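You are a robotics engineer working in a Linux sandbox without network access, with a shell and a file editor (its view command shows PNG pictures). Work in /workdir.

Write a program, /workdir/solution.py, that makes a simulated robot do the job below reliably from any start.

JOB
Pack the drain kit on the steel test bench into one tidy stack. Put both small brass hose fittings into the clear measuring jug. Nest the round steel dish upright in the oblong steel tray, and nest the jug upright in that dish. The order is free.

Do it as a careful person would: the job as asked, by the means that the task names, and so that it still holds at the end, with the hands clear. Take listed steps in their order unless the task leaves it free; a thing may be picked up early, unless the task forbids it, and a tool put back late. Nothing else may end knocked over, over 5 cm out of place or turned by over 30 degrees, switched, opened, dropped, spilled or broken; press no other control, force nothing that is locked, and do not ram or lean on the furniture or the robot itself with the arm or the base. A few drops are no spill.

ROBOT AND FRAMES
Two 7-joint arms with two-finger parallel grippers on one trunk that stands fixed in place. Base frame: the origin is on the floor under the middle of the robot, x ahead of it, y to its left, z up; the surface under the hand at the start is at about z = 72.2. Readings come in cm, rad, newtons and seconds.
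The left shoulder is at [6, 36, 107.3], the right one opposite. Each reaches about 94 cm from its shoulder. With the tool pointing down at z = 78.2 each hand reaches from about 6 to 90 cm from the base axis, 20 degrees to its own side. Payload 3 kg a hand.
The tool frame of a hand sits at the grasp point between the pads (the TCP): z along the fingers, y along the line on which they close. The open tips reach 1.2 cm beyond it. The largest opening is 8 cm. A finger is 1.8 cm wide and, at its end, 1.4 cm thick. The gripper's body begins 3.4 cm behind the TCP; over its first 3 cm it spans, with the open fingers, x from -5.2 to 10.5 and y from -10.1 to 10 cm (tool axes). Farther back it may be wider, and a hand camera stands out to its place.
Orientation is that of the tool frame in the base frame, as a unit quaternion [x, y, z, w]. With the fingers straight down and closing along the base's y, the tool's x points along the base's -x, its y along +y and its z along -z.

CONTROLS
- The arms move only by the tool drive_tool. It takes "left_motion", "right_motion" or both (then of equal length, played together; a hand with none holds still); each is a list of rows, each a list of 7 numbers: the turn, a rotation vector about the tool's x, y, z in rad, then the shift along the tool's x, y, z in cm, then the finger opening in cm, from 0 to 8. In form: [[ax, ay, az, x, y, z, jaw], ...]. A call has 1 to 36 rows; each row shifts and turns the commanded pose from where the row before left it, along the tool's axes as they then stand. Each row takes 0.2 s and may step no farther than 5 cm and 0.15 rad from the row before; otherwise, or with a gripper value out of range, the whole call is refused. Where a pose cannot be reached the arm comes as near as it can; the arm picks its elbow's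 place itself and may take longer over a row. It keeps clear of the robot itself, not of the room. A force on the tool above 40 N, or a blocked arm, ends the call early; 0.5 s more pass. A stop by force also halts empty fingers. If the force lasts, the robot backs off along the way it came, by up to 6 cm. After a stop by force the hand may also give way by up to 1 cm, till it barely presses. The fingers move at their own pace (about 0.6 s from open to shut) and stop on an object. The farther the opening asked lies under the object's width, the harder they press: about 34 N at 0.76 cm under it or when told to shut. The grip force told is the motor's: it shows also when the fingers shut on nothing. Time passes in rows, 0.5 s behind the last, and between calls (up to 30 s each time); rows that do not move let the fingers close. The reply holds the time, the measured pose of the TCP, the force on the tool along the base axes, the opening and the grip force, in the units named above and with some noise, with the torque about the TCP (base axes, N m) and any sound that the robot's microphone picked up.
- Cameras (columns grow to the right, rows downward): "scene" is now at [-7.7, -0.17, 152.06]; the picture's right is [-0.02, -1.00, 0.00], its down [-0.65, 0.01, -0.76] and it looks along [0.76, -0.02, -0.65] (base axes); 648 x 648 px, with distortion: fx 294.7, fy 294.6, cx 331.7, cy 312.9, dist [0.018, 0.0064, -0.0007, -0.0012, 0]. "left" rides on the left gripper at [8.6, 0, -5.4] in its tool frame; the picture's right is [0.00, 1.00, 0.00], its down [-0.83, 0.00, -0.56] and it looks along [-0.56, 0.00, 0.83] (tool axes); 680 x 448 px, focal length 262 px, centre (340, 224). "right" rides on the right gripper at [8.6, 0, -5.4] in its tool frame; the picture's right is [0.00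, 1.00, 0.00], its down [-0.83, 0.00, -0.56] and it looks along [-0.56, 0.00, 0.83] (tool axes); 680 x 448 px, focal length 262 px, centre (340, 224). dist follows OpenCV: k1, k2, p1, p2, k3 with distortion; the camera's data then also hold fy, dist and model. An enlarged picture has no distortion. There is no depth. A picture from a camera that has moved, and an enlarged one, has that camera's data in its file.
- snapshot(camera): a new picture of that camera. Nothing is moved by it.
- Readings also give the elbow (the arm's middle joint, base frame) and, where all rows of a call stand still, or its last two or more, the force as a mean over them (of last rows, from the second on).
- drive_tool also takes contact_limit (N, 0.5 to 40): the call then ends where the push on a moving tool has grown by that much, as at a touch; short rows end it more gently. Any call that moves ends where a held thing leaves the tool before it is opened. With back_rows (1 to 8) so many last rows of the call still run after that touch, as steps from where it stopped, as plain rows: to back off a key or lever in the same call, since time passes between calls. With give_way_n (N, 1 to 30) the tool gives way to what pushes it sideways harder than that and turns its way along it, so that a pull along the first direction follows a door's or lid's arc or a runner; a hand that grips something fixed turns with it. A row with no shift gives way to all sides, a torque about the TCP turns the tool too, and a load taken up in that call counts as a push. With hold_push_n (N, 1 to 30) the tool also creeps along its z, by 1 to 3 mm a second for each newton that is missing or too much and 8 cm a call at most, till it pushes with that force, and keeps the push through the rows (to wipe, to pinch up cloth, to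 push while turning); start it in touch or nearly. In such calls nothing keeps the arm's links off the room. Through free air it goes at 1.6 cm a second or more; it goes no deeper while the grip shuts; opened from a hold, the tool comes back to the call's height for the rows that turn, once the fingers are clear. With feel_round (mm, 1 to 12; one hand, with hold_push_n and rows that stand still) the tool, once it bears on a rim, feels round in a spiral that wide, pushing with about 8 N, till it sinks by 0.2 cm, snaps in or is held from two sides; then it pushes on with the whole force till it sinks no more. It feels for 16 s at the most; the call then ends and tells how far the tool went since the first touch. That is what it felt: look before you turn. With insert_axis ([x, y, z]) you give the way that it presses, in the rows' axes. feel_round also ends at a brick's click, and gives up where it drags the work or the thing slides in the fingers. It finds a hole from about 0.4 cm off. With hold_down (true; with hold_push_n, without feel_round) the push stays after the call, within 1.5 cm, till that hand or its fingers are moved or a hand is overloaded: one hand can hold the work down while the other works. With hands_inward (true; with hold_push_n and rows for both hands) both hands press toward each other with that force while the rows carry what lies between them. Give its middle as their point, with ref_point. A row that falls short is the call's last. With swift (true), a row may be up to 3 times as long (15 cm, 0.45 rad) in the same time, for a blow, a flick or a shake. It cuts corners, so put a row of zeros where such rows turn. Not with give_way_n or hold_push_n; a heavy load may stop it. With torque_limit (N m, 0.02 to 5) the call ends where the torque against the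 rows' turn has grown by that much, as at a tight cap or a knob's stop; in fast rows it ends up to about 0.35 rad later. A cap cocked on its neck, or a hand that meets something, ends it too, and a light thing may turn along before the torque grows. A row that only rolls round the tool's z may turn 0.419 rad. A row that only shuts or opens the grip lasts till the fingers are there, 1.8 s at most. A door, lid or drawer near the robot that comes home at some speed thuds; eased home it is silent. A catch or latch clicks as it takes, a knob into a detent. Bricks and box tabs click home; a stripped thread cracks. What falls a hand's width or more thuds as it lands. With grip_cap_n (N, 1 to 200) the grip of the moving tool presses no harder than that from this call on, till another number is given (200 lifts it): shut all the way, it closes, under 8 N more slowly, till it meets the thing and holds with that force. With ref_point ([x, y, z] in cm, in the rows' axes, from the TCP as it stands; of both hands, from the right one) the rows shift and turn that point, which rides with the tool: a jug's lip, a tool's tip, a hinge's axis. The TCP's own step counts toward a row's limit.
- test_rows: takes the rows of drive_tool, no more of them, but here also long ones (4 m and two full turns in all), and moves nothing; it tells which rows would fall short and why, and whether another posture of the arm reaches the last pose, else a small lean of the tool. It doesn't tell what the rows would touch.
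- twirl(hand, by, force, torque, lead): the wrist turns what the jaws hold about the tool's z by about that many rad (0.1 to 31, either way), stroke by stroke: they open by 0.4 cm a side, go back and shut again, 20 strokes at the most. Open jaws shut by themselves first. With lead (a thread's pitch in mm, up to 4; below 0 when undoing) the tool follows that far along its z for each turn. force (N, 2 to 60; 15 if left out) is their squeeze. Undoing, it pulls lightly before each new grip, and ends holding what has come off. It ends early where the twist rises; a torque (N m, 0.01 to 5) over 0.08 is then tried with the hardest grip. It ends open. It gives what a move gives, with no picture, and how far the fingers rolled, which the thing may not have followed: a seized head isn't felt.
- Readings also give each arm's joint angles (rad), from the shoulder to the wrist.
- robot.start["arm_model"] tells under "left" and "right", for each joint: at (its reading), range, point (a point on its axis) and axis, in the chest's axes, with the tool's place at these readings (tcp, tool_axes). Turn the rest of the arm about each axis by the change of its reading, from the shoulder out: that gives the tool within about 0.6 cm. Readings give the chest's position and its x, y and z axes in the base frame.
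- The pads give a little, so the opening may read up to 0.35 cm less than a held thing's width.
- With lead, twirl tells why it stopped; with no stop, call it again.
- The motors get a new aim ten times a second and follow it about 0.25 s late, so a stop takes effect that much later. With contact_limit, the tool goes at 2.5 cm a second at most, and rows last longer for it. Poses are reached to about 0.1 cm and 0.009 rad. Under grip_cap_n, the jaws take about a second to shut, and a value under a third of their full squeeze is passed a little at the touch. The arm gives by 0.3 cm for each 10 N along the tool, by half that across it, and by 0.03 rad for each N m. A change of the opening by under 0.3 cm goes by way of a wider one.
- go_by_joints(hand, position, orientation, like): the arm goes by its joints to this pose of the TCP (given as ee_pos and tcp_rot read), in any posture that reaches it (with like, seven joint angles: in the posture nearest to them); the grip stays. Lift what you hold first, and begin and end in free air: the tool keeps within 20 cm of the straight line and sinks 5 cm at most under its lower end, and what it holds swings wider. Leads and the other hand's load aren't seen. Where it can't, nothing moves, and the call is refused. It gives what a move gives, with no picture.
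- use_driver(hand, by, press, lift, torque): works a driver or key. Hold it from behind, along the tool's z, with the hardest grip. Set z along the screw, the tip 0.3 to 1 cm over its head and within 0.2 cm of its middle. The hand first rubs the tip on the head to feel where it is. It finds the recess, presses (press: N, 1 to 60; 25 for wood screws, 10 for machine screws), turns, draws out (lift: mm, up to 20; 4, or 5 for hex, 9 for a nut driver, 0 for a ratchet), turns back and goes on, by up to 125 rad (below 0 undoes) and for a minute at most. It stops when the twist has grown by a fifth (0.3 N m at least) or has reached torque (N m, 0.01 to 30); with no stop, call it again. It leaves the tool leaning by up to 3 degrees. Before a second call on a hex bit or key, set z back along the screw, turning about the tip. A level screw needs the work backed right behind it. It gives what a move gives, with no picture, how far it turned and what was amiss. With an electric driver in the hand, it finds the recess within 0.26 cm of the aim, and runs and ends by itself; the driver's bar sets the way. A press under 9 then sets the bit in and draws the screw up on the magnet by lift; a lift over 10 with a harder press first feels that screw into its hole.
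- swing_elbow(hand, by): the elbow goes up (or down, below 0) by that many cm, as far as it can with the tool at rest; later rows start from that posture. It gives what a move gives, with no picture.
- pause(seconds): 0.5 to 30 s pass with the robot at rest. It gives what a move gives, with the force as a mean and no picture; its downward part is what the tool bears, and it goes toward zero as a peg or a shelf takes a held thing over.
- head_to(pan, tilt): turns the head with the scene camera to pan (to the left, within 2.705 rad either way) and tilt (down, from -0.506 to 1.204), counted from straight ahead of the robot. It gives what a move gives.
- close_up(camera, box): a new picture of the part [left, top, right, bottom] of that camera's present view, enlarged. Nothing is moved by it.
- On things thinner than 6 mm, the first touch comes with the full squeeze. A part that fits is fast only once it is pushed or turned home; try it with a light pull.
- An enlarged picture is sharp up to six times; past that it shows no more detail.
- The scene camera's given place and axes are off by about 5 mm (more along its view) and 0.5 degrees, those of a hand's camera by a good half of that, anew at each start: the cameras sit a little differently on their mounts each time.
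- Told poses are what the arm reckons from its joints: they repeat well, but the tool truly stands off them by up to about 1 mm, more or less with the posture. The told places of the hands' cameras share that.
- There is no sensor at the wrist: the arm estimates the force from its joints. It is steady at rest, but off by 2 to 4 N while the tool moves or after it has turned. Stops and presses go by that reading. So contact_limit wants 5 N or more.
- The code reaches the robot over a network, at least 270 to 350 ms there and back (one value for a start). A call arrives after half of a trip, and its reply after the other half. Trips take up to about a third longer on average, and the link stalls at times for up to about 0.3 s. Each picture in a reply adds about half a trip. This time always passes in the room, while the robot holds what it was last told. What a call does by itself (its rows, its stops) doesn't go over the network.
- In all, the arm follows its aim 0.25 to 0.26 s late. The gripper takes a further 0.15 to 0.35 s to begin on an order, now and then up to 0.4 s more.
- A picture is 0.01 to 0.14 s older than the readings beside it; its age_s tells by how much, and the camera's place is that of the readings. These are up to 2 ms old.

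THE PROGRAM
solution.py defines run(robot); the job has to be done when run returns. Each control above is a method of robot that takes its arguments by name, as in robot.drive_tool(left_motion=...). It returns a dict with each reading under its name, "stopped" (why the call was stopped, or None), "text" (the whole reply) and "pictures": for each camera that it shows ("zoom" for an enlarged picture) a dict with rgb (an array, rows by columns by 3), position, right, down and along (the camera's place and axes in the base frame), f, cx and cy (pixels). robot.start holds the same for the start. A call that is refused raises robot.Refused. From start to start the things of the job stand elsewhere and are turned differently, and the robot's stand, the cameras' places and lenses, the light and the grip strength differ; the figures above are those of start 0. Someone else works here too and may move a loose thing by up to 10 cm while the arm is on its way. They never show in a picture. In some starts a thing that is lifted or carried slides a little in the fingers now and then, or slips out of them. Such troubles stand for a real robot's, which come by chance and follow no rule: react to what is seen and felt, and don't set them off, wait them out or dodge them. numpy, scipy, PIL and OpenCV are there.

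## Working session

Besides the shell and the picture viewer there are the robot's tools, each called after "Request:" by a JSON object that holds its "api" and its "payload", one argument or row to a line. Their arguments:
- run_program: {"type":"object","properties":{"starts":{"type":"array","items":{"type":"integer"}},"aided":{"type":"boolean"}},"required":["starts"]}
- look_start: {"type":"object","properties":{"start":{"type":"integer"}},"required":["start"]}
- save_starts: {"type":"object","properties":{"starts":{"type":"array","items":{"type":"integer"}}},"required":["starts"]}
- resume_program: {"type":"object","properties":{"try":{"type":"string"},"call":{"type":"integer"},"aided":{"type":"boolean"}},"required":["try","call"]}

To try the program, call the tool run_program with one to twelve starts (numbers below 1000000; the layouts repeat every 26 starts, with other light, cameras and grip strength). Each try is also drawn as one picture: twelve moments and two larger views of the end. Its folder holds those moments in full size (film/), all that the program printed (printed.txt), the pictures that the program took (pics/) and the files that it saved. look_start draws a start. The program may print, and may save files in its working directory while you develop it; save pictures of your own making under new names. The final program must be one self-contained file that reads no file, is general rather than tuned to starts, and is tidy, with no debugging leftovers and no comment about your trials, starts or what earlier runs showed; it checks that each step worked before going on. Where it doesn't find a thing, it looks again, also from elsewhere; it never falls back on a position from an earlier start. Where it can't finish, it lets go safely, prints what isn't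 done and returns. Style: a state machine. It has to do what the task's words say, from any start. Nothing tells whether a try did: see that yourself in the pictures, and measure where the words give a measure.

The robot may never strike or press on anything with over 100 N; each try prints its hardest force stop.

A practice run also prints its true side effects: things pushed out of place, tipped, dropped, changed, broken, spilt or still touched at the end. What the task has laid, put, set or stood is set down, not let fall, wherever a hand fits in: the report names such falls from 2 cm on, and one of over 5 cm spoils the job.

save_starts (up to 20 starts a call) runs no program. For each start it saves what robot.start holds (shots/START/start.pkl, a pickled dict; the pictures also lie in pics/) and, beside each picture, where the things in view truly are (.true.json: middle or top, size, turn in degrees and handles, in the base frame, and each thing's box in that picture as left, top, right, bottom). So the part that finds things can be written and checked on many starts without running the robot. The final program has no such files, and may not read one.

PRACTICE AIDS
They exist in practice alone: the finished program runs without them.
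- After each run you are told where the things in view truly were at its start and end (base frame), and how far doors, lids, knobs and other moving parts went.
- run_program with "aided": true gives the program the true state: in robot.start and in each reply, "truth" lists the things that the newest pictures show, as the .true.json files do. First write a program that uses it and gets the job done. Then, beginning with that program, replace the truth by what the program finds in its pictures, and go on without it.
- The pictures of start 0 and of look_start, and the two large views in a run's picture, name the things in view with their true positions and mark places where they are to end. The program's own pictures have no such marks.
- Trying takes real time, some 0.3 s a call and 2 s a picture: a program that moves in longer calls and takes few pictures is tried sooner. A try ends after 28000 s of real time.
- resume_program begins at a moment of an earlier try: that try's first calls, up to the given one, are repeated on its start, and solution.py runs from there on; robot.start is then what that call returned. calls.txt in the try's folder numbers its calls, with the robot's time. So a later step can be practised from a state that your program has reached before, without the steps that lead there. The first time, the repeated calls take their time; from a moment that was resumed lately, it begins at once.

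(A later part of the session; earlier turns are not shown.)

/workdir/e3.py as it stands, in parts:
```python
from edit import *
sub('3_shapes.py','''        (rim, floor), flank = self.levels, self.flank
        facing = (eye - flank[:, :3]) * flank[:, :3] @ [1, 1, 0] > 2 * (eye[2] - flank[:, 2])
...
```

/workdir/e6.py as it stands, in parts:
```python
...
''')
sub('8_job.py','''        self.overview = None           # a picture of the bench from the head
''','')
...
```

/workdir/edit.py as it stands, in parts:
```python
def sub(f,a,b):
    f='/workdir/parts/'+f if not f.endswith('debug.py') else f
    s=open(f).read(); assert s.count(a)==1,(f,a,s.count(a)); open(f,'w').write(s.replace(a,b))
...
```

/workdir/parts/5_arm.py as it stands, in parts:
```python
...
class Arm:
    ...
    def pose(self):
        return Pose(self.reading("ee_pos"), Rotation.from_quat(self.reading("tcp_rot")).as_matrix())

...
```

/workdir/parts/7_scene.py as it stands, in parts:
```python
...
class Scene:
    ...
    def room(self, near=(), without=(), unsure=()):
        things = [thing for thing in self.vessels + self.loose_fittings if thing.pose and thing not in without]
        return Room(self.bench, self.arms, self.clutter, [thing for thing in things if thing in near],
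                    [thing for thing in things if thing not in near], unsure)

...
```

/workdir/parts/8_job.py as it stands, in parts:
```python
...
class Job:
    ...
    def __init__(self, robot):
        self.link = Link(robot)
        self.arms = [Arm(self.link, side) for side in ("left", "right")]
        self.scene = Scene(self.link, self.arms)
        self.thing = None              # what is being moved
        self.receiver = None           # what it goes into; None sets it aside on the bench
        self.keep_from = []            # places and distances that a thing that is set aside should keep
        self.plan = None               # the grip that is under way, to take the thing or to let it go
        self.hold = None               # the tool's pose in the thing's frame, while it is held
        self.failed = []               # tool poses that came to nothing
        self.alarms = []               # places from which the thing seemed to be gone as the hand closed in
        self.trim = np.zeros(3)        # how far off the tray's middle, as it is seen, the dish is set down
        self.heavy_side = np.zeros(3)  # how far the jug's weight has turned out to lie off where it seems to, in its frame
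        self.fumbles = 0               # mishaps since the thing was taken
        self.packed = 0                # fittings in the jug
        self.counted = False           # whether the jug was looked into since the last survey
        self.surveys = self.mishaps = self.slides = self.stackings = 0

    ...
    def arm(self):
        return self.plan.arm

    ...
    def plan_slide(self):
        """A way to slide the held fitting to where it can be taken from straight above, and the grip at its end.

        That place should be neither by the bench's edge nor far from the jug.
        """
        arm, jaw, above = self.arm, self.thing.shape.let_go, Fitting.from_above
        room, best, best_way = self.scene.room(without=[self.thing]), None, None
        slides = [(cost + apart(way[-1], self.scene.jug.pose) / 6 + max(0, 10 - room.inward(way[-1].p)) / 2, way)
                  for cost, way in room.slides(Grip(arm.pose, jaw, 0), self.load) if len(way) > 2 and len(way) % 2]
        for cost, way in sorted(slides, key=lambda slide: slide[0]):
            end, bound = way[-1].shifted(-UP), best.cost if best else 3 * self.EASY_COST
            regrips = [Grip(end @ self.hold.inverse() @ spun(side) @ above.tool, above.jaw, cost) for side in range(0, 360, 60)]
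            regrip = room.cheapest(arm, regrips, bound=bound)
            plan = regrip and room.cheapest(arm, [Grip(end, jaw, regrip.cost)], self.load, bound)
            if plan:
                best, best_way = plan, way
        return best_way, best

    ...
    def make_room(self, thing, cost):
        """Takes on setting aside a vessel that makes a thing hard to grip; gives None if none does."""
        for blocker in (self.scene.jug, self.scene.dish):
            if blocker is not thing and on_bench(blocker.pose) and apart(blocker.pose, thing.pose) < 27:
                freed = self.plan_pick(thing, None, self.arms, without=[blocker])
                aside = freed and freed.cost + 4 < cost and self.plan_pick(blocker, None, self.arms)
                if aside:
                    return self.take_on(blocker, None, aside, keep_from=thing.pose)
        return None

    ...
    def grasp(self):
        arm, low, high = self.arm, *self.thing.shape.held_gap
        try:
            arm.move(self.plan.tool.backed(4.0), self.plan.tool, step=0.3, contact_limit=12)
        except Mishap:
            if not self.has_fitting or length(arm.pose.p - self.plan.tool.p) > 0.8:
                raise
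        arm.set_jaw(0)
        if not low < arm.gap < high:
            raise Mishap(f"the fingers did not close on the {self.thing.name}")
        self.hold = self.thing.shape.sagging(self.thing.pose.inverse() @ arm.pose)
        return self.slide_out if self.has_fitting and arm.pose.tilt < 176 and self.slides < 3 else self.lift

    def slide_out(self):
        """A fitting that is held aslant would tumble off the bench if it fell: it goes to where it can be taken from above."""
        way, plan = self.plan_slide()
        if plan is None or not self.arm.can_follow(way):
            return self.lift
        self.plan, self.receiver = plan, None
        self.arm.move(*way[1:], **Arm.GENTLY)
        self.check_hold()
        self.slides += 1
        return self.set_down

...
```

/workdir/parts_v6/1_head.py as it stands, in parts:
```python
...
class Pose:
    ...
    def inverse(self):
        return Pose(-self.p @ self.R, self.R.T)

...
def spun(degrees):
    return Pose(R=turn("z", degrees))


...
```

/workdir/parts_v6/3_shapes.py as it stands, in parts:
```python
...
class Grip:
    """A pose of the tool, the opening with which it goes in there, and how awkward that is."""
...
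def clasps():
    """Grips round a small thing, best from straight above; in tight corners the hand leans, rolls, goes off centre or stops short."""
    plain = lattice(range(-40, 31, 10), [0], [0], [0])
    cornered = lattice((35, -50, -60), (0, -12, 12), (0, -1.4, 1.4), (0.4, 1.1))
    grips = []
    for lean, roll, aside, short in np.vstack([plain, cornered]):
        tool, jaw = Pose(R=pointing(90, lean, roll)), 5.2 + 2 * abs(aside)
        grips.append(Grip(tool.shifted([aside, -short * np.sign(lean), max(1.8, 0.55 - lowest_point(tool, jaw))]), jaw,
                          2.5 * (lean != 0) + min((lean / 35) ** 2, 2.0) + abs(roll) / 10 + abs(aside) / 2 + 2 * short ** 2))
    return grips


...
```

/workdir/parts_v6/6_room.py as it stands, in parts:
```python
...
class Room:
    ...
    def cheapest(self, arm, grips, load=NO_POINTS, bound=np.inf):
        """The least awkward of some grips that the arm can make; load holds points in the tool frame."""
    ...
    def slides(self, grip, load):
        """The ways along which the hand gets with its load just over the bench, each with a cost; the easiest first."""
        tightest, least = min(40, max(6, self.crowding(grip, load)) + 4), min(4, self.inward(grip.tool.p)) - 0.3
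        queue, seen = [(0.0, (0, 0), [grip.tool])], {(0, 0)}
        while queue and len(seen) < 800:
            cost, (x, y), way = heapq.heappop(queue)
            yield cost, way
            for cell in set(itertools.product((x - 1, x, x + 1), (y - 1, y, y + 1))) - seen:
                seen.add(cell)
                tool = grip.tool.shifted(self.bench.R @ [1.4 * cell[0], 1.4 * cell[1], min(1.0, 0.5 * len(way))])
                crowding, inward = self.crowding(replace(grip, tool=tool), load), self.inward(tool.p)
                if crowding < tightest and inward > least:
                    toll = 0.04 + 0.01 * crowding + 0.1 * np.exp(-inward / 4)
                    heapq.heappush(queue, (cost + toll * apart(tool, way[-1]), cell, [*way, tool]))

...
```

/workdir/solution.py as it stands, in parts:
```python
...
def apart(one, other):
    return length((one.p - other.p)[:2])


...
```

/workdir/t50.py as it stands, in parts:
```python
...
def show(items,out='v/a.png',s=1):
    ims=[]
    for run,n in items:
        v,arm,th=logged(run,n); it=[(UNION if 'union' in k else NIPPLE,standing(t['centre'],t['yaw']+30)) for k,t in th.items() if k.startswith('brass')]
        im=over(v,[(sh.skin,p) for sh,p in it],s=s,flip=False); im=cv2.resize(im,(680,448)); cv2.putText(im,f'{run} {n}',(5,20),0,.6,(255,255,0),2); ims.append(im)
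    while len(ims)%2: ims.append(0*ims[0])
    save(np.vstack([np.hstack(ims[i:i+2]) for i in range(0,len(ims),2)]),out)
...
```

```bash
cd /workdir; python - <<'E'
from edit import *
sub('8_job.py','apart(blocker.pose, thing.pose) < 27','apart(blocker.pose, thing.pose) < 35')
E
./build.sh; python -m pyflakes solution.py 2>/dev/null | head; python t65.py
```

```text
1890 solution.py
0 N [  8. -13.] right cost 8.0 lean 61 freed 8.0 -> [ 6. -7.] c 9.6 n 5 then right 0.1 lean 0 0.4s
1 none
2 N [ 10. -23.] right cost 13.5 lean 51 freed 13.5 -> [ 10. -41.] c 11.2 n 15 then right 0.2 lean 0 4.9s
3 N [16. -3.] right cost 12.2 lean 37 freed 4.8 -> [23. 40.] c 11.5 n 45 then left 0.0 lean 0 19.5s
4 none
5 N [ 12. -12.] right cost 15.3 lean 61 freed 10.0 -> [  6. -11.] c 17.7 n 5 then left 3.8 lean 20 22.7s
6 N [21. -1.] right cost 12.6 lean 37 freed 5.0 NO SLIDE
7 N [5. 4.] right cost 3.1 lean 20 -> [5. 2.] c 5.4 n 3 then right 0.1 lean 0 0.5s
10 N [  3. -23.] right cost 2.9 lean 10 -> [ 4. -0.] c 8.2 n 17 then right 0.0 lean 0 2.1s
14 N [24. 10.] right cost 3.3 lean 20 -> [21. 10.] c 6.3 n 3 then right 2.9 lean 20 13.1s
16 N [  8. -24.] right cost 7.5 lean 37 -> [ 5. -1.] c 8.6 n 17 then right 1.1 lean 0 2.3s
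16 U [ 7. 35.] left cost 7.7 lean 10 -> [36. 53.] c 15.0 n 49 then left 0.6 lean 0 7.1s
20 N [18.  7.] right cost 3.3 lean 20 -> [7. 3.] c 5.3 n 9 then right 0.1 lean 0 4.9s
23 N [  9. -25.] right cost 12.6 lean 61 freed 12.5 -> [  7. -39.] c 12.9 n 11 then right 0.9 lean 0 7.9s
24 N [  3. -22.] right cost 2.7 lean 10 -> [  3. -33.] c 9.8 n 9 then right 0.0 lean 0 1.7s
```

```bash
cd /workdir; python - <<'E'
from edit import *
sub('6_room.py','''        """The ways along which the hand gets with its load just over the bench, each with a cost; the easiest first."""''','''        """The short ways along which the hand gets with its load just over the bench, each with a cost; the easiest first."""''')
sub('6_room.py','while queue and len(seen) < 800:','while queue:')
sub('6_room.py','if crowding < tightest and inward > least:','if crowding < tightest and inward > least and len(way) < 19:')
sub('8_job.py','''            regrips = [Grip(end @ self.hold.inverse() @ spun(side) @ above.tool, above.jaw, cost) for side in range(0, 360, 60)]
            regrip = room.cheapest(arm, regrips, bound=bound)
            plan = regrip and room.cheapest(arm, [Grip(end, jaw, regrip.cost)], self.load, bound)
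''','''            regrips = [Grip(end @ self.hold.inverse() @ spun(side) @ above.tool, above.jaw, 0) for side in range(0, 360, 60)]
            regrip = room.cheapest(arm, regrips, bound=(bound - cost) / 2)
            plan = regrip and room.cheapest(arm, [Grip(end, jaw, cost + 2 * regrip.cost)], self.load, bound)
''')
sub('8_job.py','''        return self.slide_out if self.has_fitting and arm.pose.tilt < 176 and self.slides < 3 else self.lift''','''        return self.slide_out if self.has_fitting and arm.pose.tilt < 176 and self.thing is not self.slid else self.lift''')
sub('8_job.py','''        self.slides += 1
''','''        self.slid = self.thing
''')
sub('8_job.py','''        self.surveys = self.mishaps = self.slides = self.stackings = 0''','''        self.slid = None               # the fitting that was last slid to a better place
        self.surveys = self.mishaps = self.stackings = 0''')
E
./build.sh; python t65.py
```

```text
1891 solution.py
0 N [  8. -13.] right cost 8.0 lean 61 freed 8.0 -> [ 6. -7.] c 9.7 n 5 then right 0.1 lean 0 0.4s
1 none
2 N [ 10. -23.] right cost 13.5 lean 51 freed 13.5 -> [ 10. -41.] c 11.3 n 15 then right 0.2 lean 0 2.3s
3 N [16. -3.] right cost 12.2 lean 37 freed 4.8 -> [22.  3.] c 19.3 n 5 then right 2.8 lean 0 1.7s
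4 none
5 N [ 12. -12.] right cost 15.3 lean 61 freed 10.0 NO SLIDE
6 N [21. -1.] right cost 12.6 lean 37 freed 5.0 NO SLIDE
7 N [5. 4.] right cost 3.1 lean 20 -> [5. 2.] c 5.4 n 3 then right 0.1 lean 0 0.2s
10 N [  3. -23.] right cost 2.9 lean 10 -> [ 4. -0.] c 8.2 n 17 then right 0.0 lean 0 0.8s
14 N [24. 10.] right cost 3.3 lean 20 -> [21. 10.] c 9.8 n 3 then right 2.9 lean 20 6.8s
16 N [  8. -24.] right cost 7.5 lean 37 -> [ 5. -1.] c 8.7 n 17 then right 1.1 lean 0 1.6s
16 U [ 7. 35.] left cost 7.7 lean 10 NO SLIDE
20 N [18.  7.] right cost 3.3 lean 20 -> [7. 3.] c 5.4 n 9 then right 0.1 lean 0 4.8s
23 N [  9. -25.] right cost 12.6 lean 61 freed 12.5 -> [  7. -39.] c 13.7 n 11 then right 0.9 lean 0 4.2s
24 N [  3. -22.] right cost 2.7 lean 10 -> [  3. -33.] c 9.8 n 9 then right 0.0 lean 0 1.2s
```

```bash
cd /workdir; python - <<'E'
from edit import *
sub('3_shapes.py','2.5 * (lean != 0)','3.5 * (lean != 0)')
E
./build.sh
```

```text
1891 solution.py
```

Request:
{"api": "run_program", "payload": {
  "starts": [92,81,94,53,58,60,61,63,64,65,67,69],
  "aided": true
}}

```text
start 92: the program ran to its end; ended at 284 s after 119 calls; force stops 0; side effects: none; picture: runs/040_start92/film.png
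truly, at the start (base frame, cm): brass hose nipple middle [79.5, -19.3, 73.9], turned 84.0 degrees; jug top [63.3, -11.0, 72.6], turned -63.0 degrees; brass hose union middle [69.7, 25.0, 73.7], turned 42.0 degrees; steel parts dish middle [66.9, 39.4, 74.3], turned 10.0 degrees; drip tray top [87.5, 24.6, 72.6], turned -71.0 degrees; measuring jug middle [64.0, -12.3, 79.4], turned -63.0 degrees; parts dish top [66.9, 39.4, 73.6], turned 10.0 degrees
truly, at the end (base frame, cm): brass hose nipple middle [89.5, 26.4, 78.0], turned 133.0 degrees; jug top [87.6, 24.5, 76.3], turned -107.0 degrees; brass hose union middle [87.0, 22.8, 77.8], turned 14.0 degrees; steel parts dish middle [87.6, 24.7, 76.6], turned -45.0 degrees; drip tray top [87.5, 24.6, 72.6], turned -71.0 degrees; measuring jug middle [87.2, 23.1, 83.2], turned -107.0 degrees; parts dish top [87.6, 24.7, 75.9], turned -45.0 degrees
truly, parts that move: motor shaft turns from 0 (shut) to 360 (open) degrees: 0 at the start, 0 to 0 on the way, 0 at the end; drive isolator turns from 0 (shut) to 90 (open) degrees: 0 at the start, 0 to 0 on the way, 0 at the end
The drain kit is packed.

start 81: the program ran to its end; ended at 437 s after 171 calls; force stops 0; side effects: none; picture: runs/040_start81/film.png
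truly, at the start (base frame, cm): brass hose nipple middle [42.2, -37.0, 73.9], turned 112.0 degrees; jug top [33.7, -11.1, 72.6], turned -120.0 degrees; brass hose union middle [33.8, 7.3, 73.7], turned -125.0 degrees; steel parts dish middle [36.9, 34.5, 74.3], turned 110.0 degrees; drip tray top [58.7, 34.8, 72.6], turned 85.0 degrees; measuring jug middle [33.0, -12.4, 79.4], turned -120.0 degrees; parts dish top [36.9, 34.5, 73.6], turned 110.0 degrees; black spray gun middle [55.3, -6.8, 73.8], turned -80.0 degrees; steel drip tray middle [58.7, 34.8, 73.9], turned 85.0 degrees; black filter housing middle [72.0, -1.5, 76.6], turned -90.0 degrees
truly, at the end (base frame, cm): brass hose nipple middle [57.8, 37.0, 77.9], turned -107.0 degrees; jug top [58.8, 34.7, 76.3], turned 75.0 degrees; brass hose union middle [58.8, 32.9, 77.8], turned 28.0 degrees; steel parts dish middle [58.7, 34.8, 76.6], turned 98.0 degrees; drip tray top [58.7, 34.8, 72.6], turned 85.0 degrees; measuring jug middle [59.1, 36.1, 83.1], turned 75.0 degrees; parts dish top [58.7, 34.8, 75.9], turned 98.0 degrees; motor shaft middle [37.8, -59.4, 83.5], turned to 0.0 degrees (shut 0.0, open 360.0)
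truly, parts that move: motor shaft turns from 0 (shut) to 360 (open) degrees: 0 at the start, 0 to 0 on the way, 0 at the end; speed dial of the drive turns from 0 (shut) to 240 (open) degrees: 0 at the start, 0 to 0 on the way, 0 at the end; run key of the drive slides from 0 (shut) to 4 (open) mm: -0 at the start, -0 to -0 on the way, -0 at the end
The drain kit is packed.

start 94: the program ran to its end; ended at 348 s after 146 calls; force stops 0; side effects: none; picture: runs/040_start94/film.png
truly, at the start (base frame, cm): brass hose nipple middle [75.2, 7.9, 73.9], turned -75.0 degrees; jug top [46.4, 36.5, 72.6], turned -45.0 degrees; brass hose union middle [33.0, 48.3, 73.7], turned -112.0 degrees; steel parts dish middle [25.1, 75.2, 74.3], turned -77.0 degrees; drip tray top [41.4, 62.8, 72.6], turned 151.0 degrees; measuring jug middle [47.4, 35.5, 79.4], turned -45.0 degrees; parts dish top [25.1, 75.2, 73.6], turned -77.0 degrees; steel drip tray middle [41.4, 62.8, 73.9], turned 151.0 degrees; motor shaft middle [79.3, 9.5, 83.5], turned to 0.0 degrees (shut 0.0, open 360.0)
truly, at the end (base frame, cm): brass hose nipple middle [39.6, 63.4, 77.8], turned 17.0 degrees; jug top [41.4, 62.6, 76.3], turned -45.0 degrees; brass hose union middle [44.2, 62.2, 77.8], turned 141.0 degrees; steel parts dish middle [41.4, 62.8, 76.6], turned 151.0 degrees; drip tray top [41.4, 62.8, 72.6], turned 151.0 degrees; measuring jug middle [42.5, 61.7, 83.2], turned -45.0 degrees; parts dish top [41.4, 62.8, 75.9], turned 151.0 degrees; steel drip tray middle [41.4, 62.8, 73.9], turned 151.0 degrees
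truly, parts that move: motor shaft turns from 0 (shut) to 360 (open) degrees: 0 at the start, 0 to 0 on the way, 0 at the end; drive isolator turns from 0 (shut) to 90 (open) degrees: 0 at the start, 0 to 0 on the way, 0 at the end
The drain kit is packed.

start 53: the program ran to its end; ended at 513 s after 219 calls; force stops 0; side effects: none; picture: runs/040_start53/film.png
truly, at the start (base frame, cm): brass hose nipple middle [69.0, -39.7, 73.9], turned -22.0 degrees; jug top [67.0, -25.5, 72.6], turned -90.0 degrees; brass hose union middle [64.9, -5.2, 73.7], turned 141.0 degrees; steel parts dish middle [82.3, 13.0, 74.3], turned 83.0 degrees; drip tray top [80.0, -8.5, 72.6], turned -90.0 degrees; measuring jug middle [67.0, -27.0, 79.4], turned -90.0 degrees; parts dish top [82.3, 13.0, 73.6], turned 83.0 degrees
truly, at the end (base frame, cm): brass hose nipple middle [80.6, -11.3, 78.0], turned 64.0 degrees; jug top [79.8, -8.5, 76.3], turned 45.0 degrees; brass hose union middle [77.6, -8.8, 77.7], turned -172.0 degrees; steel parts dish middle [80.0, -8.6, 76.6], turned 77.0 degrees; drip tray top [80.0, -8.6, 72.6], turned -90.0 degrees; measuring jug middle [80.7, -7.5, 83.1], turned 45.0 degrees; parts dish top [80.0, -8.6, 75.9], turned 77.0 degrees
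truly, parts that move: motor shaft turns from 0 (shut) to 360 (open) degrees: 0 at the start, 0 to 0 on the way, 0 at the end; drive isolator turns from 0 (shut) to 90 (open) degrees: 0 at the start, 0 to 0 on the way, 0 at the end
carry: the right arm stopped: stopped in row 14 (right hand): the held thing left the tool; the commanded pose
carry: the right arm stopped: stopped in row 15 (right hand): the held thing left the tool; the commanded pose
The drain kit is packed.

start 58: the program ran to its end; ended at 1325 s after 508 calls; force stops 0; side effects: none; picture: runs/040_start58/film.png
truly, at the start (base frame, cm): brass hose nipple middle [67.3, -35.3, 73.9], turned 43.0 degrees; jug top [51.9, -10.6, 72.6], turned -90.0 degrees; brass hose union middle [52.4, 15.0, 73.7], turned 179.0 degrees; steel parts dish middle [57.7, 31.2, 74.3], turned -59.0 degrees; drip tray top [81.6, 16.3, 72.6], turned 46.0 degrees; measuring jug middle [51.9, -12.1, 79.4], turned -90.0 degrees; parts dish top [57.7, 31.2, 73.6], turned -59.0 degrees
truly, at the end (base frame, cm): brass hose nipple middle [79.4, 16.5, 77.8], turned 172.0 degrees; jug top [81.4, 16.2, 76.3], turned -179.0 degrees; brass hose union middle [83.5, 15.6, 77.9], turned 106.0 degrees; steel parts dish middle [81.7, 16.3, 76.6], turned 157.0 degrees; drip tray top [81.6, 16.3, 72.6], turned 46.0 degrees; measuring jug middle [79.8, 16.3, 83.2], turned -179.0 degrees; parts dish top [81.7, 16.3, 75.9], turned 157.0 degrees
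truly, parts that move: motor shaft turns from 0 (shut) to 360 (open) degrees: 0 at the start, 0 to 0 on the way, 0 at the end; drive isolator turns from 0 (shut) to 90 (open) degrees: 0 at the start, 0 to 0 on the way, 0 at the end
carry: the right arm stopped: stopped in row 10 (right hand): the held thing left the tool; the commanded pose
approach: no fitting shows there from close by
approach: no fitting shows there from close by
slide_out: the right arm stopped: stopped in row 8 (right hand): the held thing left the tool; the commanded p
grasp: the fingers did not close on the fitting
approach: no fitting shows there from close by
choose_fitting: a fitting is not to be seen, or out of reach
approach: no fitting shows there from close by
approach: no fitting shows there from close by
choose_fitting: a fitting is not to be seen, or out of reach
The drain kit is packed.

start 60: the program ran to its end; ended at 239 s after 100 calls; force stops 0; side effects: none; picture: runs/040_start60/film.png
truly, at the start (base frame, cm): brass hose nipple middle [47.5, -46.1, 73.9], turned -98.0 degrees; jug top [52.3, -19.5, 72.6], turned -101.0 degrees; brass hose union middle [67.0, -5.7, 73.7], turned 65.0 degrees; steel parts dish middle [52.2, 8.4, 74.3], turned 170.0 degrees; drip tray top [83.9, 0.0, 72.6], turned 133.0 degrees; measuring jug middle [52.0, -20.9, 79.4], turned -101.0 degrees; parts dish top [52.2, 8.4, 73.6], turned 170.0 degrees; motor shaft middle [57.8, -59.4, 83.5], turned to 0.0 degrees (shut 0.0, open 360.0); drive isolator middle [98.6, -11.1, 120.9], turned to 0.0 degrees (shut 0.0, open 90.0)
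truly, at the end (base frame, cm): brass hose nipple middle [85.3, 1.6, 78.1], turned -66.0 degrees; jug top [84.6, 0.3, 76.3], turned -114.0 degrees; brass hose union middle [82.6, -1.3, 78.1], turned 159.0 degrees; steel parts dish middle [84.0, 0.0, 76.6], turned 155.0 degrees; drip tray top [83.9, 0.0, 72.6], turned 133.0 degrees; measuring jug middle [84.1, -0.9, 83.2], turned -114.0 degrees; parts dish top [84.0, 0.0, 75.9], turned 155.0 degrees
truly, parts that move: motor shaft turns from 0 (shut) to 360 (open) degrees: 0 at the start, 0 to 0 on the way, 0 at the end; drive isolator turns from 0 (shut) to 90 (open) degrees: 0 at the start, 0 to 0 on the way, 0 at the end
The drain kit is packed.

start 61: the program ran to its end; ended at 266 s after 110 calls; force stops 0; side effects: none; picture: runs/040_start61/film.png
truly, at the start (base frame, cm): brass hose nipple middle [55.3, -36.4, 73.9], turned -104.0 degrees; jug top [57.4, -1.2, 72.6], turned -35.0 degrees; brass hose union middle [60.0, 19.9, 73.7], turned -145.0 degrees; steel parts dish middle [58.6, 42.3, 74.3], turned 34.0 degrees; drip tray top [84.1, 28.0, 72.6], turned -13.0 degrees; measuring jug middle [58.6, -2.0, 79.4], turned -35.0 degrees; parts dish top [58.6, 42.3, 73.6], turned 34.0 degrees
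truly, at the end (base frame, cm): brass hose nipple middle [86.4, 27.6, 77.9], turned 86.0 degrees; jug top [84.1, 27.8, 76.3], turned 58.0 degrees; brass hose union middle [82.4, 27.6, 77.8], turned -51.0 degrees; steel parts dish middle [84.2, 28.0, 76.6], turned -82.0 degrees; drip tray top [84.2, 28.0, 72.6], turned -13.0 degrees; measuring jug middle [84.9, 29.2, 83.2], turned 58.0 degrees; parts dish top [84.2, 28.0, 75.9], turned -82.0 degrees
truly, parts that move: motor shaft turns from 0 (shut) to 360 (open) degrees: 0 at the start, 0 to 0 on the way, 0 at the end; drive isolator turns from 0 (shut) to 90 (open) degrees: 0 at the start, 0 to 0 on the way, 0 at the end
The drain kit is packed.

start 63: the program ran to its end; ended at 337 s after 135 calls; force stops 0; side effects: none; picture: runs/040_start63/film.png
truly, at the start (base frame, cm): brass hose nipple middle [53.3, -34.8, 73.9], turned -86.0 degrees; jug top [56.8, -16.5, 72.6], turned 14.0 degrees; brass hose union middle [73.9, 15.9, 73.7], turned 51.0 degrees; steel parts dish middle [57.0, 25.3, 74.3], turned -7.0 degrees; drip tray top [88.3, 15.8, 72.6], turned 16.0 degrees; measuring jug middle [58.2, -16.2, 79.4], turned 14.0 degrees; parts dish top [57.0, 25.3, 73.6], turned -7.0 degrees
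truly, at the end (base frame, cm): brass hose nipple middle [87.4, 17.7, 78.0], turned -9.0 degrees; jug top [88.5, 15.2, 76.3], turned 74.0 degrees; brass hose union middle [89.9, 14.5, 77.9], turned -144.0 degrees; steel parts dish middle [88.4, 15.8, 76.6], turned 155.0 degrees; drip tray top [88.3, 15.8, 72.6], turned 16.0 degrees; measuring jug middle [88.9, 16.8, 83.2], turned 74.0 degrees; parts dish top [88.4, 15.7, 75.9], turned 155.0 degrees
truly, parts that move: motor shaft turns from 0 (shut) to 360 (open) degrees: 0 at the start, 0 to 0 on the way, 0 at the end; drive isolator turns from 0 (shut) to 90 (open) degrees: 0 at the start, 0 to 0 on the way, 0 at the end
The drain kit is packed.

start 64: the program ran to its end; ended at 245 s after 98 calls; force stops 0; side effects: none; picture: runs/040_start64/film.png
truly, at the start (base frame, cm): brass hose nipple middle [60.3, -19.5, 73.9], turned -150.0 degrees; jug top [59.3, -2.9, 72.6], turned -105.0 degrees; brass hose union middle [72.8, 13.3, 73.7], turned 175.0 degrees; steel parts dish middle [76.8, 39.5, 74.3], turned 74.0 degrees; drip tray top [85.2, 16.6, 72.6], turned 170.0 degrees; measuring jug middle [58.9, -4.3, 79.4], turned -105.0 degrees; parts dish top [76.8, 39.5, 73.6], turned 74.0 degrees; motor shaft middle [62.8, -49.4, 83.5], turned to 0.0 degrees (shut 0.0, open 360.0); black spray gun middle [80.3, -8.7, 73.8], turned -80.0 degrees
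truly, at the end (base frame, cm): brass hose nipple middle [87.1, 17.2, 78.1], turned 137.0 degrees; jug top [85.4, 16.7, 76.3], turned -165.0 degrees; brass hose union middle [83.3, 16.5, 77.8], turned -170.0 degrees; steel parts dish middle [85.2, 16.5, 76.6], turned -4.0 degrees; drip tray top [85.2, 16.6, 72.6], turned 170.0 degrees; measuring jug middle [83.9, 16.4, 83.2], turned -165.0 degrees; parts dish top [85.2, 16.5, 75.9], turned -4.0 degrees
truly, parts that move: motor shaft turns from 0 (shut) to 360 (open) degrees: 0 at the start, 0 to 0 on the way, 0 at the end; drive isolator turns from 0 (shut) to 90 (open) degrees: 0 at the start, 0 to 0 on the way, 0 at the end
The drain kit is packed.

start 65: the program ran to its end; ended at 333 s after 143 calls; force stops 0; side effects: none; picture: runs/040_start65/film.png
truly, at the start (base frame, cm): brass hose nipple middle [60.1, -34.0, 73.9], turned -142.0 degrees; jug top [60.7, -11.3, 72.6], turned 98.0 degrees; brass hose union middle [61.2, 22.4, 73.7], turned -180.0 degrees; steel parts dish middle [85.7, 40.0, 74.3], turned 103.0 degrees; drip tray top [61.7, 33.9, 72.6], turned 98.0 degrees; measuring jug middle [60.5, -9.9, 79.4], turned 98.0 degrees; parts dish top [85.7, 40.0, 73.6], turned 103.0 degrees; steel drip tray middle [61.7, 33.9, 73.9], turned 98.0 degrees
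truly, at the end (base frame, cm): brass hose nipple middle [62.6, 34.0, 78.1], turned -3.0 degrees; jug top [61.8, 34.1, 76.3], turned 169.0 degrees; brass hose union middle [59.8, 35.7, 77.8], turned -133.0 degrees; steel parts dish middle [61.5, 34.0, 76.6], turned -57.0 degrees; drip tray top [61.7, 34.0, 72.6], turned 98.0 degrees; measuring jug middle [60.4, 34.4, 83.2], turned 169.0 degrees; parts dish top [61.5, 34.0, 75.9], turned -57.0 degrees
truly, parts that move: motor shaft turns from 0 (shut) to 360 (open) degrees: 0 at the start, 0 to 0 on the way, 0 at the end
The drain kit is packed.

start 67: the program ran to its end; ended at 366 s after 163 calls; force stops 0; side effects: none; picture: runs/040_start67/film.png
truly, at the start (base frame, cm): brass hose nipple middle [62.0, -32.4, 73.9], turned 116.0 degrees; jug top [67.0, -2.9, 72.6], turned -90.0 degrees; brass hose union middle [70.0, 12.4, 73.7], turned -25.0 degrees; steel parts dish middle [89.6, 33.8, 74.3], turned 177.0 degrees; drip tray top [85.2, 17.1, 72.6], turned -88.0 degrees; measuring jug middle [67.0, -4.4, 79.4], turned -90.0 degrees; parts dish top [89.6, 33.8, 73.6], turned 177.0 degrees
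truly, at the end (base frame, cm): brass hose nipple middle [87.1, 18.7, 78.1], turned 16.0 degrees; jug top [85.2, 16.9, 76.3], turned -130.0 degrees; brass hose union middle [85.1, 14.4, 77.8], turned 146.0 degrees; steel parts dish middle [85.2, 17.1, 76.6], turned 177.0 degrees; drip tray top [85.2, 17.1, 72.6], turned -88.0 degrees; measuring jug middle [84.3, 15.7, 83.2], turned -130.0 degrees; parts dish top [85.2, 17.2, 75.9], turned 177.0 degrees
truly, parts that move: motor shaft turns from 0 (shut) to 360 (open) degrees: 0 at the start, 0 to 0 on the way, 0 at the end; drive isolator turns from 0 (shut) to 90 (open) degrees: 0 at the start, 0 to 0 on the way, 0 at the end
The drain kit is packed.

start 69: the program ran to its end; ended at 257 s after 111 calls; force stops 0; side effects: none; picture: runs/040_start69/film.png
truly, at the start (base frame, cm): brass hose nipple middle [49.8, -38.2, 73.9], turned 106.0 degrees; jug top [53.0, -3.7, 72.6], turned -50.0 degrees; brass hose union middle [53.3, 20.8, 73.7], turned 85.0 degrees; steel parts dish middle [54.5, 39.2, 74.3], turned 15.0 degrees; drip tray top [81.4, 26.3, 72.6], turned 112.0 degrees; measuring jug middle [53.9, -4.8, 79.4], turned -50.0 degrees; parts dish top [54.5, 39.2, 73.6], turned 15.0 degrees
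truly, at the end (base frame, cm): brass hose nipple middle [80.9, 28.4, 78.2], turned 61.0 degrees; jug top [81.5, 26.6, 76.3], turned 175.0 degrees; brass hose union middle [82.7, 25.4, 77.8], turned -51.0 degrees; steel parts dish middle [81.5, 26.4, 76.6], turned -104.0 degrees; drip tray top [81.4, 26.3, 72.6], turned 112.0 degrees; measuring jug middle [80.0, 26.7, 83.1], turned 175.0 degrees; parts dish top [81.5, 26.4, 75.9], turned -104.0 degrees
truly, parts that move: motor shaft turns from 0 (shut) to 360 (open) degrees: 0 at the start, 0 to 0 on the way, 0 at the end; drive isolator turns from 0 (shut) to 90 (open) degrees: 0 at the start, 0 to 0 on the way, 0 at the end
The drain kit is packed.
```

```bash
cd /workdir; grep -v "elbow\|confirm dish\|confirm tray\|bench sh\|touch True" runs/040_start58/dbg.txt | sed -n 1,150p | cut -c1-190; grep -h "TEXT\|TWIST" runs/040_*/dbg.txt runs/039_*/dbg.txt| head; grep -c MOVED runs/040_*/dbg.txt
```

```text
#0 t0 first_look [array([-0.17, -0.15,  0.38]), array([-0.62, -0.33,  0.7 ])]
#0 t0 survey 
   #9 confirm jug True sh 0.62 seen 1.00 [ 51.93 -10.43  72.2 ] y-87 t0.0 err [0.03 0.17 0.  ] truetilt 0 dyaw 2.8
   fittings [(array([52.26, 14.93]), 'union err [-0.14 -0.07] dyaw -29 tilt 0'), (array([ 67.36, -35.2 ]), 'nipple err [0.06 0.1 ] dyaw -13 tilt 0')] doubtful 1 clutter 983
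#9 t13 choose 
the right hand takes the fitting to the jug
#9 t13 approach right cost 0.0 [52.26 14.93 74.  ] lean 0 yaw 90 jaw 5.2 j5 0.0
   #15 fitting U sh 0.50 seen 1.00 [52.52 14.79] union err [ 0.12 -0.21] dyaw 1 tilt 0
#15 t41 close_in gap 5.18 F [-0.9 -0.1  0.3] at [52.25 15.01 88.04]
   #18 fitting U sh 0.61 seen 1.00 [52.36 14.75] union err [-0.04 -0.25] dyaw 0 tilt 0
#18 t50 grasp right cost 0.4 [52.36 14.75 74.  ] lean 0 yaw 60 jaw 5.2 j5 0.0
#20 t57 lift gap 3.36 F [1.2 0.2 2.2] at [52.32 14.81 73.97]
#21 t59 carry right cost 0.0 [52.34 -8.88 84.3 ] lean 0 yaw 75 jaw 4.2 j5 0.0
   #24 confirm jug True sh 0.37 seen 0.92 [ 52.05 -10.42  72.2 ] y-88 t0.0 err [0.15 0.18 0.  ] truetilt 0 dyaw 2.0
#24 t66 drop_in right cost 0.0 [52.47 -8.88 84.3 ] lean 0 yaw 75 jaw 4.2 j5 0.0
   #28 in jug 1 area 10.7 mid [-1.68  0.68] true [array([-1.97,  0.77]), array([25.22, 14.52])]
#28 t75 choose gap 4.16 F [-1.4  1.9 -1. ] at [52.45 -8.82 98.38]
the right hand takes the jug to the side
#28 t75 approach right cost 0.0 [ 57.65 -10.23  84.45] lean 4 yaw 92 jaw 3.0 j5 0.0
   #31 confirm jug True sh 0.56 seen 1.00 [ 52.11 -10.75  72.2 ] y-89 t0.0 err [ 0.21 -0.15  0.  ] truetilt 0 dyaw 1.1
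#31 t89 close_in gap 2.94 F [-1.7  0.6 -1.8] at [ 58.62 -10.17  98.32]
   #33 confirm jug True sh 0.52 seen 0.92 [ 52.15 -10.86  72.2 ] y-89 t0.0 err [ 0.25 -0.26  0.  ] truetilt 0 dyaw 1.5
#33 t95 grasp right cost 0.0 [ 57.74 -10.76  84.45] lean 4 yaw 91 jaw 3.0 j5 0.0
#35 t101 lift gap 0.45 F [-0.2 -0.4 -0.1] at [ 57.74 -10.69  84.35]
   #37 in hand jug sh 0.58 seen 0.67 [ 52.44 -11.25  76.29] y-88 t0.4 err [ 0.24 -0.25  0.09] truetilt 0 dyaw -0.8 gap 0.45
#37 t103 carry right cost 0.2 [57.   -2.56 84.24] lean 4 yaw 136 jaw 2.2 j5 -0.0
   #40 in hand jug sh 0.64 seen 0.70 [53.34 -6.36 75.04] y-41 t1.7 err [ 0.44 -0.06  0.04] truetilt 2 dyaw 0.4 gap 0.45
#40 t108 set_down right cost 0.1 [57.02 -2.45 84.31] lean 5 yaw 136 jaw 2.2 j5 -0.0
#51 t129 release gap 0.45 F [-0.5  0.7  3. ] at [57.09 -2.51 84.39]
   #54 confirm jug True sh 0.58 seen 1.00 [53.48 -6.74 72.2 ] y-40 t0.0 err [ 0.38 -0.04  0.  ] truetilt 0 dyaw 1.2
#54 t134 choose gap 2.24 F [0.2 0.8 0.3] at [57.6  -1.49 98.14]
the right hand takes the fitting to the jug
#54 t134 approach right cost 10.2 [ 67.29 -34.81  74.21] lean 50 yaw 100 jaw 5.2 j5 -0.8
   #59 fitting N sh 0.49 seen 1.00 [ 67.51 -35.4 ] nipple err [ 0.21 -0.1 ] dyaw -0 tilt 0
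#62 t164 close_in gap 5.25 F [-0.1 -1.7 -0.6] at [ 64.5  -29.56  79.81]
   #65 fitting N sh 0.53 seen 1.00 [ 67.6  -35.44] nipple err [ 0.3  -0.14] dyaw 1 tilt 0
#65 t166 grasp right cost 10.8 [ 67.51 -35.05  74.74] lean 51 yaw 103 jaw 5.2 j5 -1.3
#67 t174 slide_out gap 3.01 F [-0.4 -0.5  1.2] at [ 67.55 -35.05  74.76]
#69 t183 set_down right cost 7.9 [ 53.55 -36.47  74.76] lean 51 yaw 103 jaw 4.2 j5 -1.4
#73 t189 release gap 1.7 F [-1.5  0.4 20. ] at [ 53.58 -36.47  75.96]
   #77 fitting N sh 0.40 seen 1.00 [ 54.45 -36.79] nipple err [ 0.35 -0.09] dyaw 1 tilt 0
#77 t193 choose gap 4.19 F [-1.6 -0.3 -1.5] at [ 50.53 -31.15  80.23]
the right hand takes the fitting to the jug
#77 t193 approach right cost 0.0 [ 54.45 -36.79  74.  ] lean 0 yaw -67 jaw 5.2 j5 0.0
   #81 fitting N sh 0.52 seen 1.00 [ 54.3 -36.6] nipple err [0.2 0.1] dyaw 0 tilt 0
#81 t207 close_in gap 5.18 F [-0.6  2.2  3.1] at [ 54.52 -36.83  88.01]
   #84 fitting N sh 0.52 seen 1.00 [ 54.32 -36.67] nipple err [0.22 0.03] dyaw -0 tilt 0
#84 t214 grasp right cost 0.0 [ 54.32 -36.67  74.  ] lean 0 yaw -68 jaw 5.2 j5 0.0
#86 t222 lift gap 2.98 F [-0.9  0.   1.2] at [ 54.33 -36.69  73.94]
#87 t224 carry right cost 0.0 [53.26 -8.32 84.3 ] lean 0 yaw 82 jaw 4.2 j5 0.0
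carry: the right arm stopped: stopped in row 10 (right hand): the held thing left the tool; the commanded pose is now the measured one
#89 t227 recover gap 0.0 F [-2.1 -0.9  1.1] at [ 55.36 -34.2   85.18]
#92 t231 survey 
   #106 confirm jug True sh 0.55 seen 0.88 [53.21 -6.42 72.2 ] y-40 t0.0 err [0.11 0.28 0.  ] truetilt 0 dyaw 1.4
   fittings [(array([ 61.38, -45.39]), 'nipple err [0.18 0.21] dyaw -30 tilt 61')] doubtful 0 clutter 664
#106 t248 choose 
the right hand takes the fitting to the jug
#106 t248 approach right cost 22.7 [ 60.67 -44.55  75.33] lean 61 yaw 130 jaw 5.2 j5 -2.3
   #111 fitting NOT U sh 0.00 seen 0.00 [ 61.38 -45.39] nipple err [0.18 0.21] dyaw -30 tilt 61
approach: no fitting shows there from close by
#111 t279 recover gap 5.15 F [-0.1  0.1  0.7] at [ 55.07 -40.48  79.19]
#113 t282 survey 
   #125 confirm jug True sh 0.66 seen 1.00 [53.18 -6.71 72.2 ] y-39 t0.0 err [ 0.08 -0.01  0.  ] truetilt 0 dyaw 2.1
   fittings [] doubtful 3 clutter 1119
#125 t299 choose 
#125 t299 count 
   #130 confirm jug True sh 0.53 seen 1.00 [53.26 -6.78 72.2 ] y-40 t0.0 err [ 0.16 -0.08  0.  ] truetilt 0 dyaw 1.1
   #131 in jug 1 area 10.1 mid [-1.99  0.66] true [array([-1.99,  0.81]), array([ 31.18, -24.62])]
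#131 t322 choose 
#131 t322 choose 
the right hand takes the fitting to the jug
#131 t322 approach right cost 5.6 [ 70.79 -25.44  74.  ] lean 0 yaw 40 jaw 5.2 j5 0.0
   #141 fitting NOT U sh 0.00 seen 0.00 [ 70.79 -25.44] nipple err [ 9.59 20.16] dyaw -30 tilt 61
approach: no fitting shows there from close by
#141 t348 recover gap 5.15 F [0.7 2.1 1.1] at [ 70.81 -25.42  88.03]
#143 t351 survey 
   #153 confirm jug True sh 0.64 seen 1.00 [53.16 -6.57 72.2 ] y-43 t0.0 err [0.06 0.13 0.  ] truetilt 0 dyaw -1.8
   fittings [] doubtful 2 clutter 1074
#153 t365 choose 
#153 t365 count 
   #158 confirm jug True sh 0.48 seen 1.00 [53.25 -6.79 72.2 ] y-40 t0.0 err [ 0.15 -0.09  0.  ] truetilt 0 dyaw 1.0
   #159 in jug 1 area 10.0 mid [-1.99  0.67] true [array([-1.99,  0.81]), array([ 31.19, -24.61])]
#159 t389 choose 
#159 t389 choose 
the right hand takes the fitting to the jug
#159 t389 approach right cost 45.1 [ 60.82 -45.09  75.33] lean 61 yaw 130 jaw 5.2 j5 -2.4
   #171 fitting U sh 0.40 seen 1.00 [ 62.14 -45.03] nipple err [0.94 0.57] dyaw 10 tilt 61
#171 t421 close_in gap 5.15 F [ 0.1  0.4 -0.8] at [ 55.17 -40.94  79.25]
   #174 fitting U sh 0.36 seen 1.00 [ 62.32 -45.21] nipple err [1.12 0.39] dyaw 27 tilt 61
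#174 t430 grasp right cost 36.3 [ 61.47 -44.5   75.33] lean 61 yaw 140 jaw 5.2 j5 -2.6
   #176 MOVED brass hose nipple [61.7, -45.4, 73.9] -> [62.4, -44.6, 73.9] tilt 71
#176 t438 slide_out gap 3.07 F [1.  0.5 5.4] at [ 61.6  -44.41  75.51]
slide_out: the right arm stopped: stopped in row 8 (right hand): the held thing left the tool; the commanded pose is now the measured one
#178 t444 recover gap 0.0 F [ 1.1  0.6 -0.4] at [ 58.69 -41.36  76.34]
#181 t447 survey 
   #191 confirm jug True sh 0.59 seen 0.88 [53.22 -6.44 72.2 ] y-44 t0.0 err [0.12 0.26 0.  ] truetilt 0 dyaw -3.4
   fittings [] doubtful 2 clutter 781
#191 t464 choose 
#191 t464 count 
   #196 confirm jug True sh 0.56 seen 1.00 [53.23 -6.73 72.2 ] y-40 t0.0 err [ 0.13 -0.03  0.  ] truetilt 0 dyaw 0.8
   #197 in jug 1 area 10.1 mid [-1.95  0.64] true [array([-1.99,  0.8 ]), array([ 29.67, -22.84])]
#197 t487 choose 
#197 t487 choose 
the right hand takes the fitting to the jug
#197 t487 approach right cost 15.7 [ 59.31 -43.62  75.1 ] lean 60 yaw 140 jaw 8.0 j5 -2.2
   #207 fitting U sh 0.32 seen 1.00 [ 61.24 -43.38] nipple err [ 0.24 -0.08] dyaw -18 tilt 61
#207 t519 close_in gap 8.0 F [-1.  -2.2  0.2] at [ 53.95 -39.21  79.06]
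   #209 fitting NOT U sh 0.32 seen 1.00 [ 61.24 -43.38] nipple err [ 0.24 -0.08] dyaw -18 tilt 61
#210 t532 approach right cost 16.5 [ 59.55 -42.82  75.33] lean 61 yaw 110 jaw 8.0 j5 -1.7
   #215 fitting U sh 0.33 seen 1.00 [ 61.23 -43.38] nipple err [ 0.23 -0.08] dyaw -18 tilt 61
#215 t536 close_in gap 8.0 F [-0.7  0.   0.2] at [ 55.65 -36.98  79.19]
   #217 fitting NOT U sh 0.33 seen 1.00 [ 61.23 -43.38] nipple err [ 0.23 -0.08] dyaw -18 tilt 61
#217 t545 grasp right cost 16.3 [ 59.54 -42.83  75.33] lean 61 yaw 110 jaw 8.0 j5 -1.7
   #219 MOVED brass hose nipple [61.0, -43.3, 73.9] -> [61.3, -46.3, 73.9] tilt 61
grasp: the fingers did not close on the fitting
#219 t552 recover gap 0.0 F [0.  1.4 0.2] at [ 59.63 -42.89  75.32]
#221 t555 survey 
   #233 confirm jug True sh 0.63 seen 1.00 [53.19 -6.72 72.2 ] y-39 t0.0 err [ 0.09 -0.02  0.  ] truetilt 0 dyaw 2.0
   fittings [] doubtful 2 clutter 1117
#233 t571 choose 
#233 t571 count 
   #238 confirm jug True sh 0.51 seen 1.00 [53.27 -6.79 72.2 ] y-40 t0.0 err [ 0.17 -0.09  0.  ] truetilt 0 dyaw 1.1
   #239 in jug 1 area 10.1 mid [-2.01  0.67] true [array([-1.99,  0.82]), array([ 31.7 , -25.11])]
#239 t590 choose 
#239 t590 choose 
#239 t590 choose 
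the right hand takes the fitting to the jug
#239 t590 approach right cost 8.7 [ 70.85 -25.47  74.  ] lean 0 yaw -150 jaw 5.2 j5 0.0
   #249 fitting NOT U sh 0.00 seen 0.00 [ 70.85 -25.47] nipple err [ 9.55 20.83] dyaw 5 tilt 61
approach: no fitting shows there from close by
#249 t644 recover gap 5.18 F [ 0.2 -1.9  0.2] at [ 70.86 -25.43  88.02]
#251 t647 survey 
   #261 confirm jug True sh 0.68 seen 1.00 [53.15 -6.57 72.2 ] y-43 t0.0 err [0.05 0.13 0.  ] truetilt 0 dyaw -1.7
   fittings [] doubtful 1 clutter 1074
#261 t664 choose 
#261 t664 count 
   #266 confirm jug True sh 0.54 seen 1.00 [53.22 -6.71 72.2 ] y-40 t0.0 err [ 0.12 -0.01  0.  ] truetilt 0 dyaw 0.8
   #267 in jug 1 area 10.1 mid [-1.96  0.64] true [array([-1.99,  0.81]), array([ 31.81, -24.96])]
#267 t682 choose 
#267 t682 choose 
the right hand takes the fitting to the jug
#267 t682 approach right cost 41.6 [ 60.66 -44.94  75.33] lean 61 yaw 130 jaw 5.2 j5 -2.4
   #279 fitting U sh 0.34 seen 1.00 [ 61.59 -46.17] nipple err [0.29 0.13] dyaw 5 tilt 61
#279 t711 choose gap 5.18 F [0.7 0.4 0.2] at [ 55.11 -40.81  79.22]
choose_fitting: a fitting is not to be seen, or out of reach
#279 t711 recover 
#279 t711 survey 
   #289 confirm jug True sh 0.66 seen 1.00 [53.08 -6.77 72.2 ] y-38 t0.0 err [-0.02 -0.07  0.  ] truetilt 0 dyaw 2.6
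   fittings [] doubtful 2 clutter 786
#289 t745 choose 
   #90 TWIST [14.01, 52.11, 134.61] -0.29 -0.038
   #91 TWIST [14.19, 52.51, 134.31] -0.288 -0.038
   #93 TWIST [14.38, 54.3, 132.99] -0.213 -0.038
   #95 TWIST [15.59, 56.8, 130.6] -0.155 -0.038
   #96 TWIST [15.4, 56.8, 130.6] -0.152 -0.038
   #97 TWIST [14.51, 54.2, 133.0] -0.197 -0.038
   #50 TWIST [-13.7, 27.19, 131.8] -0.007 -1.234
   #54 TWIST [-13.7, 27.19, 131.8] -0.007 -1.395
   #190 TWIST [17.6, 54.6, 131.51] -0.14 -0.035
   #192 TWIST [18.7, 56.41, 129.41] -0.127 -0.035
runs/040_start53/dbg.txt:0
runs/040_start58/dbg.txt:3
runs/040_start60/dbg.txt:0
runs/040_start61/dbg.txt:0
runs/040_start63/dbg.txt:0
runs/040_start64/dbg.txt:0
runs/040_start65/dbg.txt:0
runs/040_start67/dbg.txt:0
runs/040_start69/dbg.txt:0
runs/040_start81/dbg.txt:1
runs/040_start92/dbg.txt:1
runs/040_start94/dbg.txt:2
```

```bash
cd /workdir; grep -v "elbow\|confirm dish\|confirm tray\|bench sh\|touch True" runs/040_start58/dbg.txt | sed -n 151,200p | cut -c1-170 | grep -v "in jug\|confirm jug"; for f in runs/0[34][0-9]_start*/dbg.txt; do awk -v f=$f '/^the .* hand takes/{t=$6} /held thing left|is not in the fingers/{if($1!="recover:") print substr(f,6,11), t, $1}' $f; done | awk '{print $2,$3}' | sort | uniq -c
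```

```text
#289 t745 count 
#295 t766 choose 
#295 t766 choose 
the left hand takes the fitting to the jug
#295 t766 approach left cost 6.9 [78.19 -5.6  74.78] lean 35 yaw -80 jaw 8.0 j5 0.6
   #299 fitting NOT U sh 0.00 seen 0.00 [79.63 -5.76] union err [27.53 -0.96] dyaw 28 tilt 0
approach: no fitting shows there from close by
#299 t777 recover gap 8.0 F [-0.5 -2.3  0.1] at [76.8   2.29 86.2 ]
#301 t780 survey 
   fittings [] doubtful 2 clutter 1121
#310 t792 choose 
#310 t792 count 
#316 t812 choose 
#316 t812 choose 
the right hand takes the fitting to the jug
#316 t812 approach right cost 53.8 [ 60.72 -44.96  75.33] lean 61 yaw 130 jaw 5.2 j5 -2.4
   #328 fitting U sh 0.32 seen 1.00 [ 61.56 -46.16] nipple err [0.26 0.14] dyaw 5 tilt 61
#328 t844 choose gap 5.18 F [-0.6  1.2 -1.7] at [ 55.03 -40.85  79.24]
#328 t844 choose 
the right hand takes the fitting to the jug
#328 t844 approach right cost 9.9 [79.92 -6.32 74.09] lean 10 yaw 90 jaw 5.2 j5 0.2
   #332 fitting NOT U sh 0.32 seen 1.00 [79.92 -6.32] union err [27.82 -1.52] dyaw 28 tilt 0
approach: no fitting shows there from close by
#332 t882 recover gap 5.18 F [-0.2  3.3  1.1] at [79.88 -8.68 87.85]
#334 t885 survey 
   fittings [] doubtful 1 clutter 1073
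#346 t900 choose 
#346 t900 count 
#352 t920 choose 
#352 t920 choose 
the right hand takes the fitting to the jug
#352 t920 approach right cost 51.6 [ 60.66 -45.02  75.33] lean 61 yaw 130 jaw 5.2 j5 -2.4
   #364 fitting U sh 0.34 seen 1.00 [ 61.56 -46.19] nipple err [0.26 0.11] dyaw 5 tilt 61
#364 t953 choose gap 5.18 F [-1.1  0.9 -0.2] at [ 55.05 -40.87  79.23]
choose_fitting: a fitting is not to be seen, or out of reach
#364 t953 recover 
#364 t953 survey 
   fittings [] doubtful 1 clutter 788
#374 t993 choose 
#374 t993 count 
      3 dish carry:
     17 fitting carry:
     10 fitting lift:
      1 fitting slide_out:
      2 jug lift:
```

```bash
cd /workdir; cat t50.py; python - <<'E'
from t50 import *
show([('040_start58',111),('040_start58',122),('040_start58',150),('040_start58',209)])
E
```

```text
from dev import *
def show(items,out='v/a.png',s=1):
    ims=[]
    for run,n in items:
        v,arm,th=logged(run,n); it=[(UNION if 'union' in k else NIPPLE,standing(t['centre'],t['yaw']+30)) for k,t in th.items() if k.startswith('brass')]
        im=over(v,[(sh.skin,p) for sh,p in it],s=s,flip=False); im=cv2.resize(im,(680,448)); cv2.putText(im,f'{run} {n}',(5,20),0,.6,(255,255,0),2); ims.append(im)
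    while len(ims)%2: ims.append(0*ims[0])
    save(np.vstack([np.hstack(ims[i:i+2]) for i in range(0,len(ims),2)]),out)
if __name__=='__main__':
    for r in ('031_start29','031_start26','031_start27','031_start32'):
        L=open(f'runs/{r}/dbg.txt').read().split('\n')
        for i,l in enumerate(L):
            if l.startswith('close_in: no'): print(r,*[x[:150] for x in L[i-3:i+2]],sep='\n')
    L=runlog('031_start29'); print([(n,e[1]) for n,e in L.items() if 45<n<52 or 112<n<119])
```

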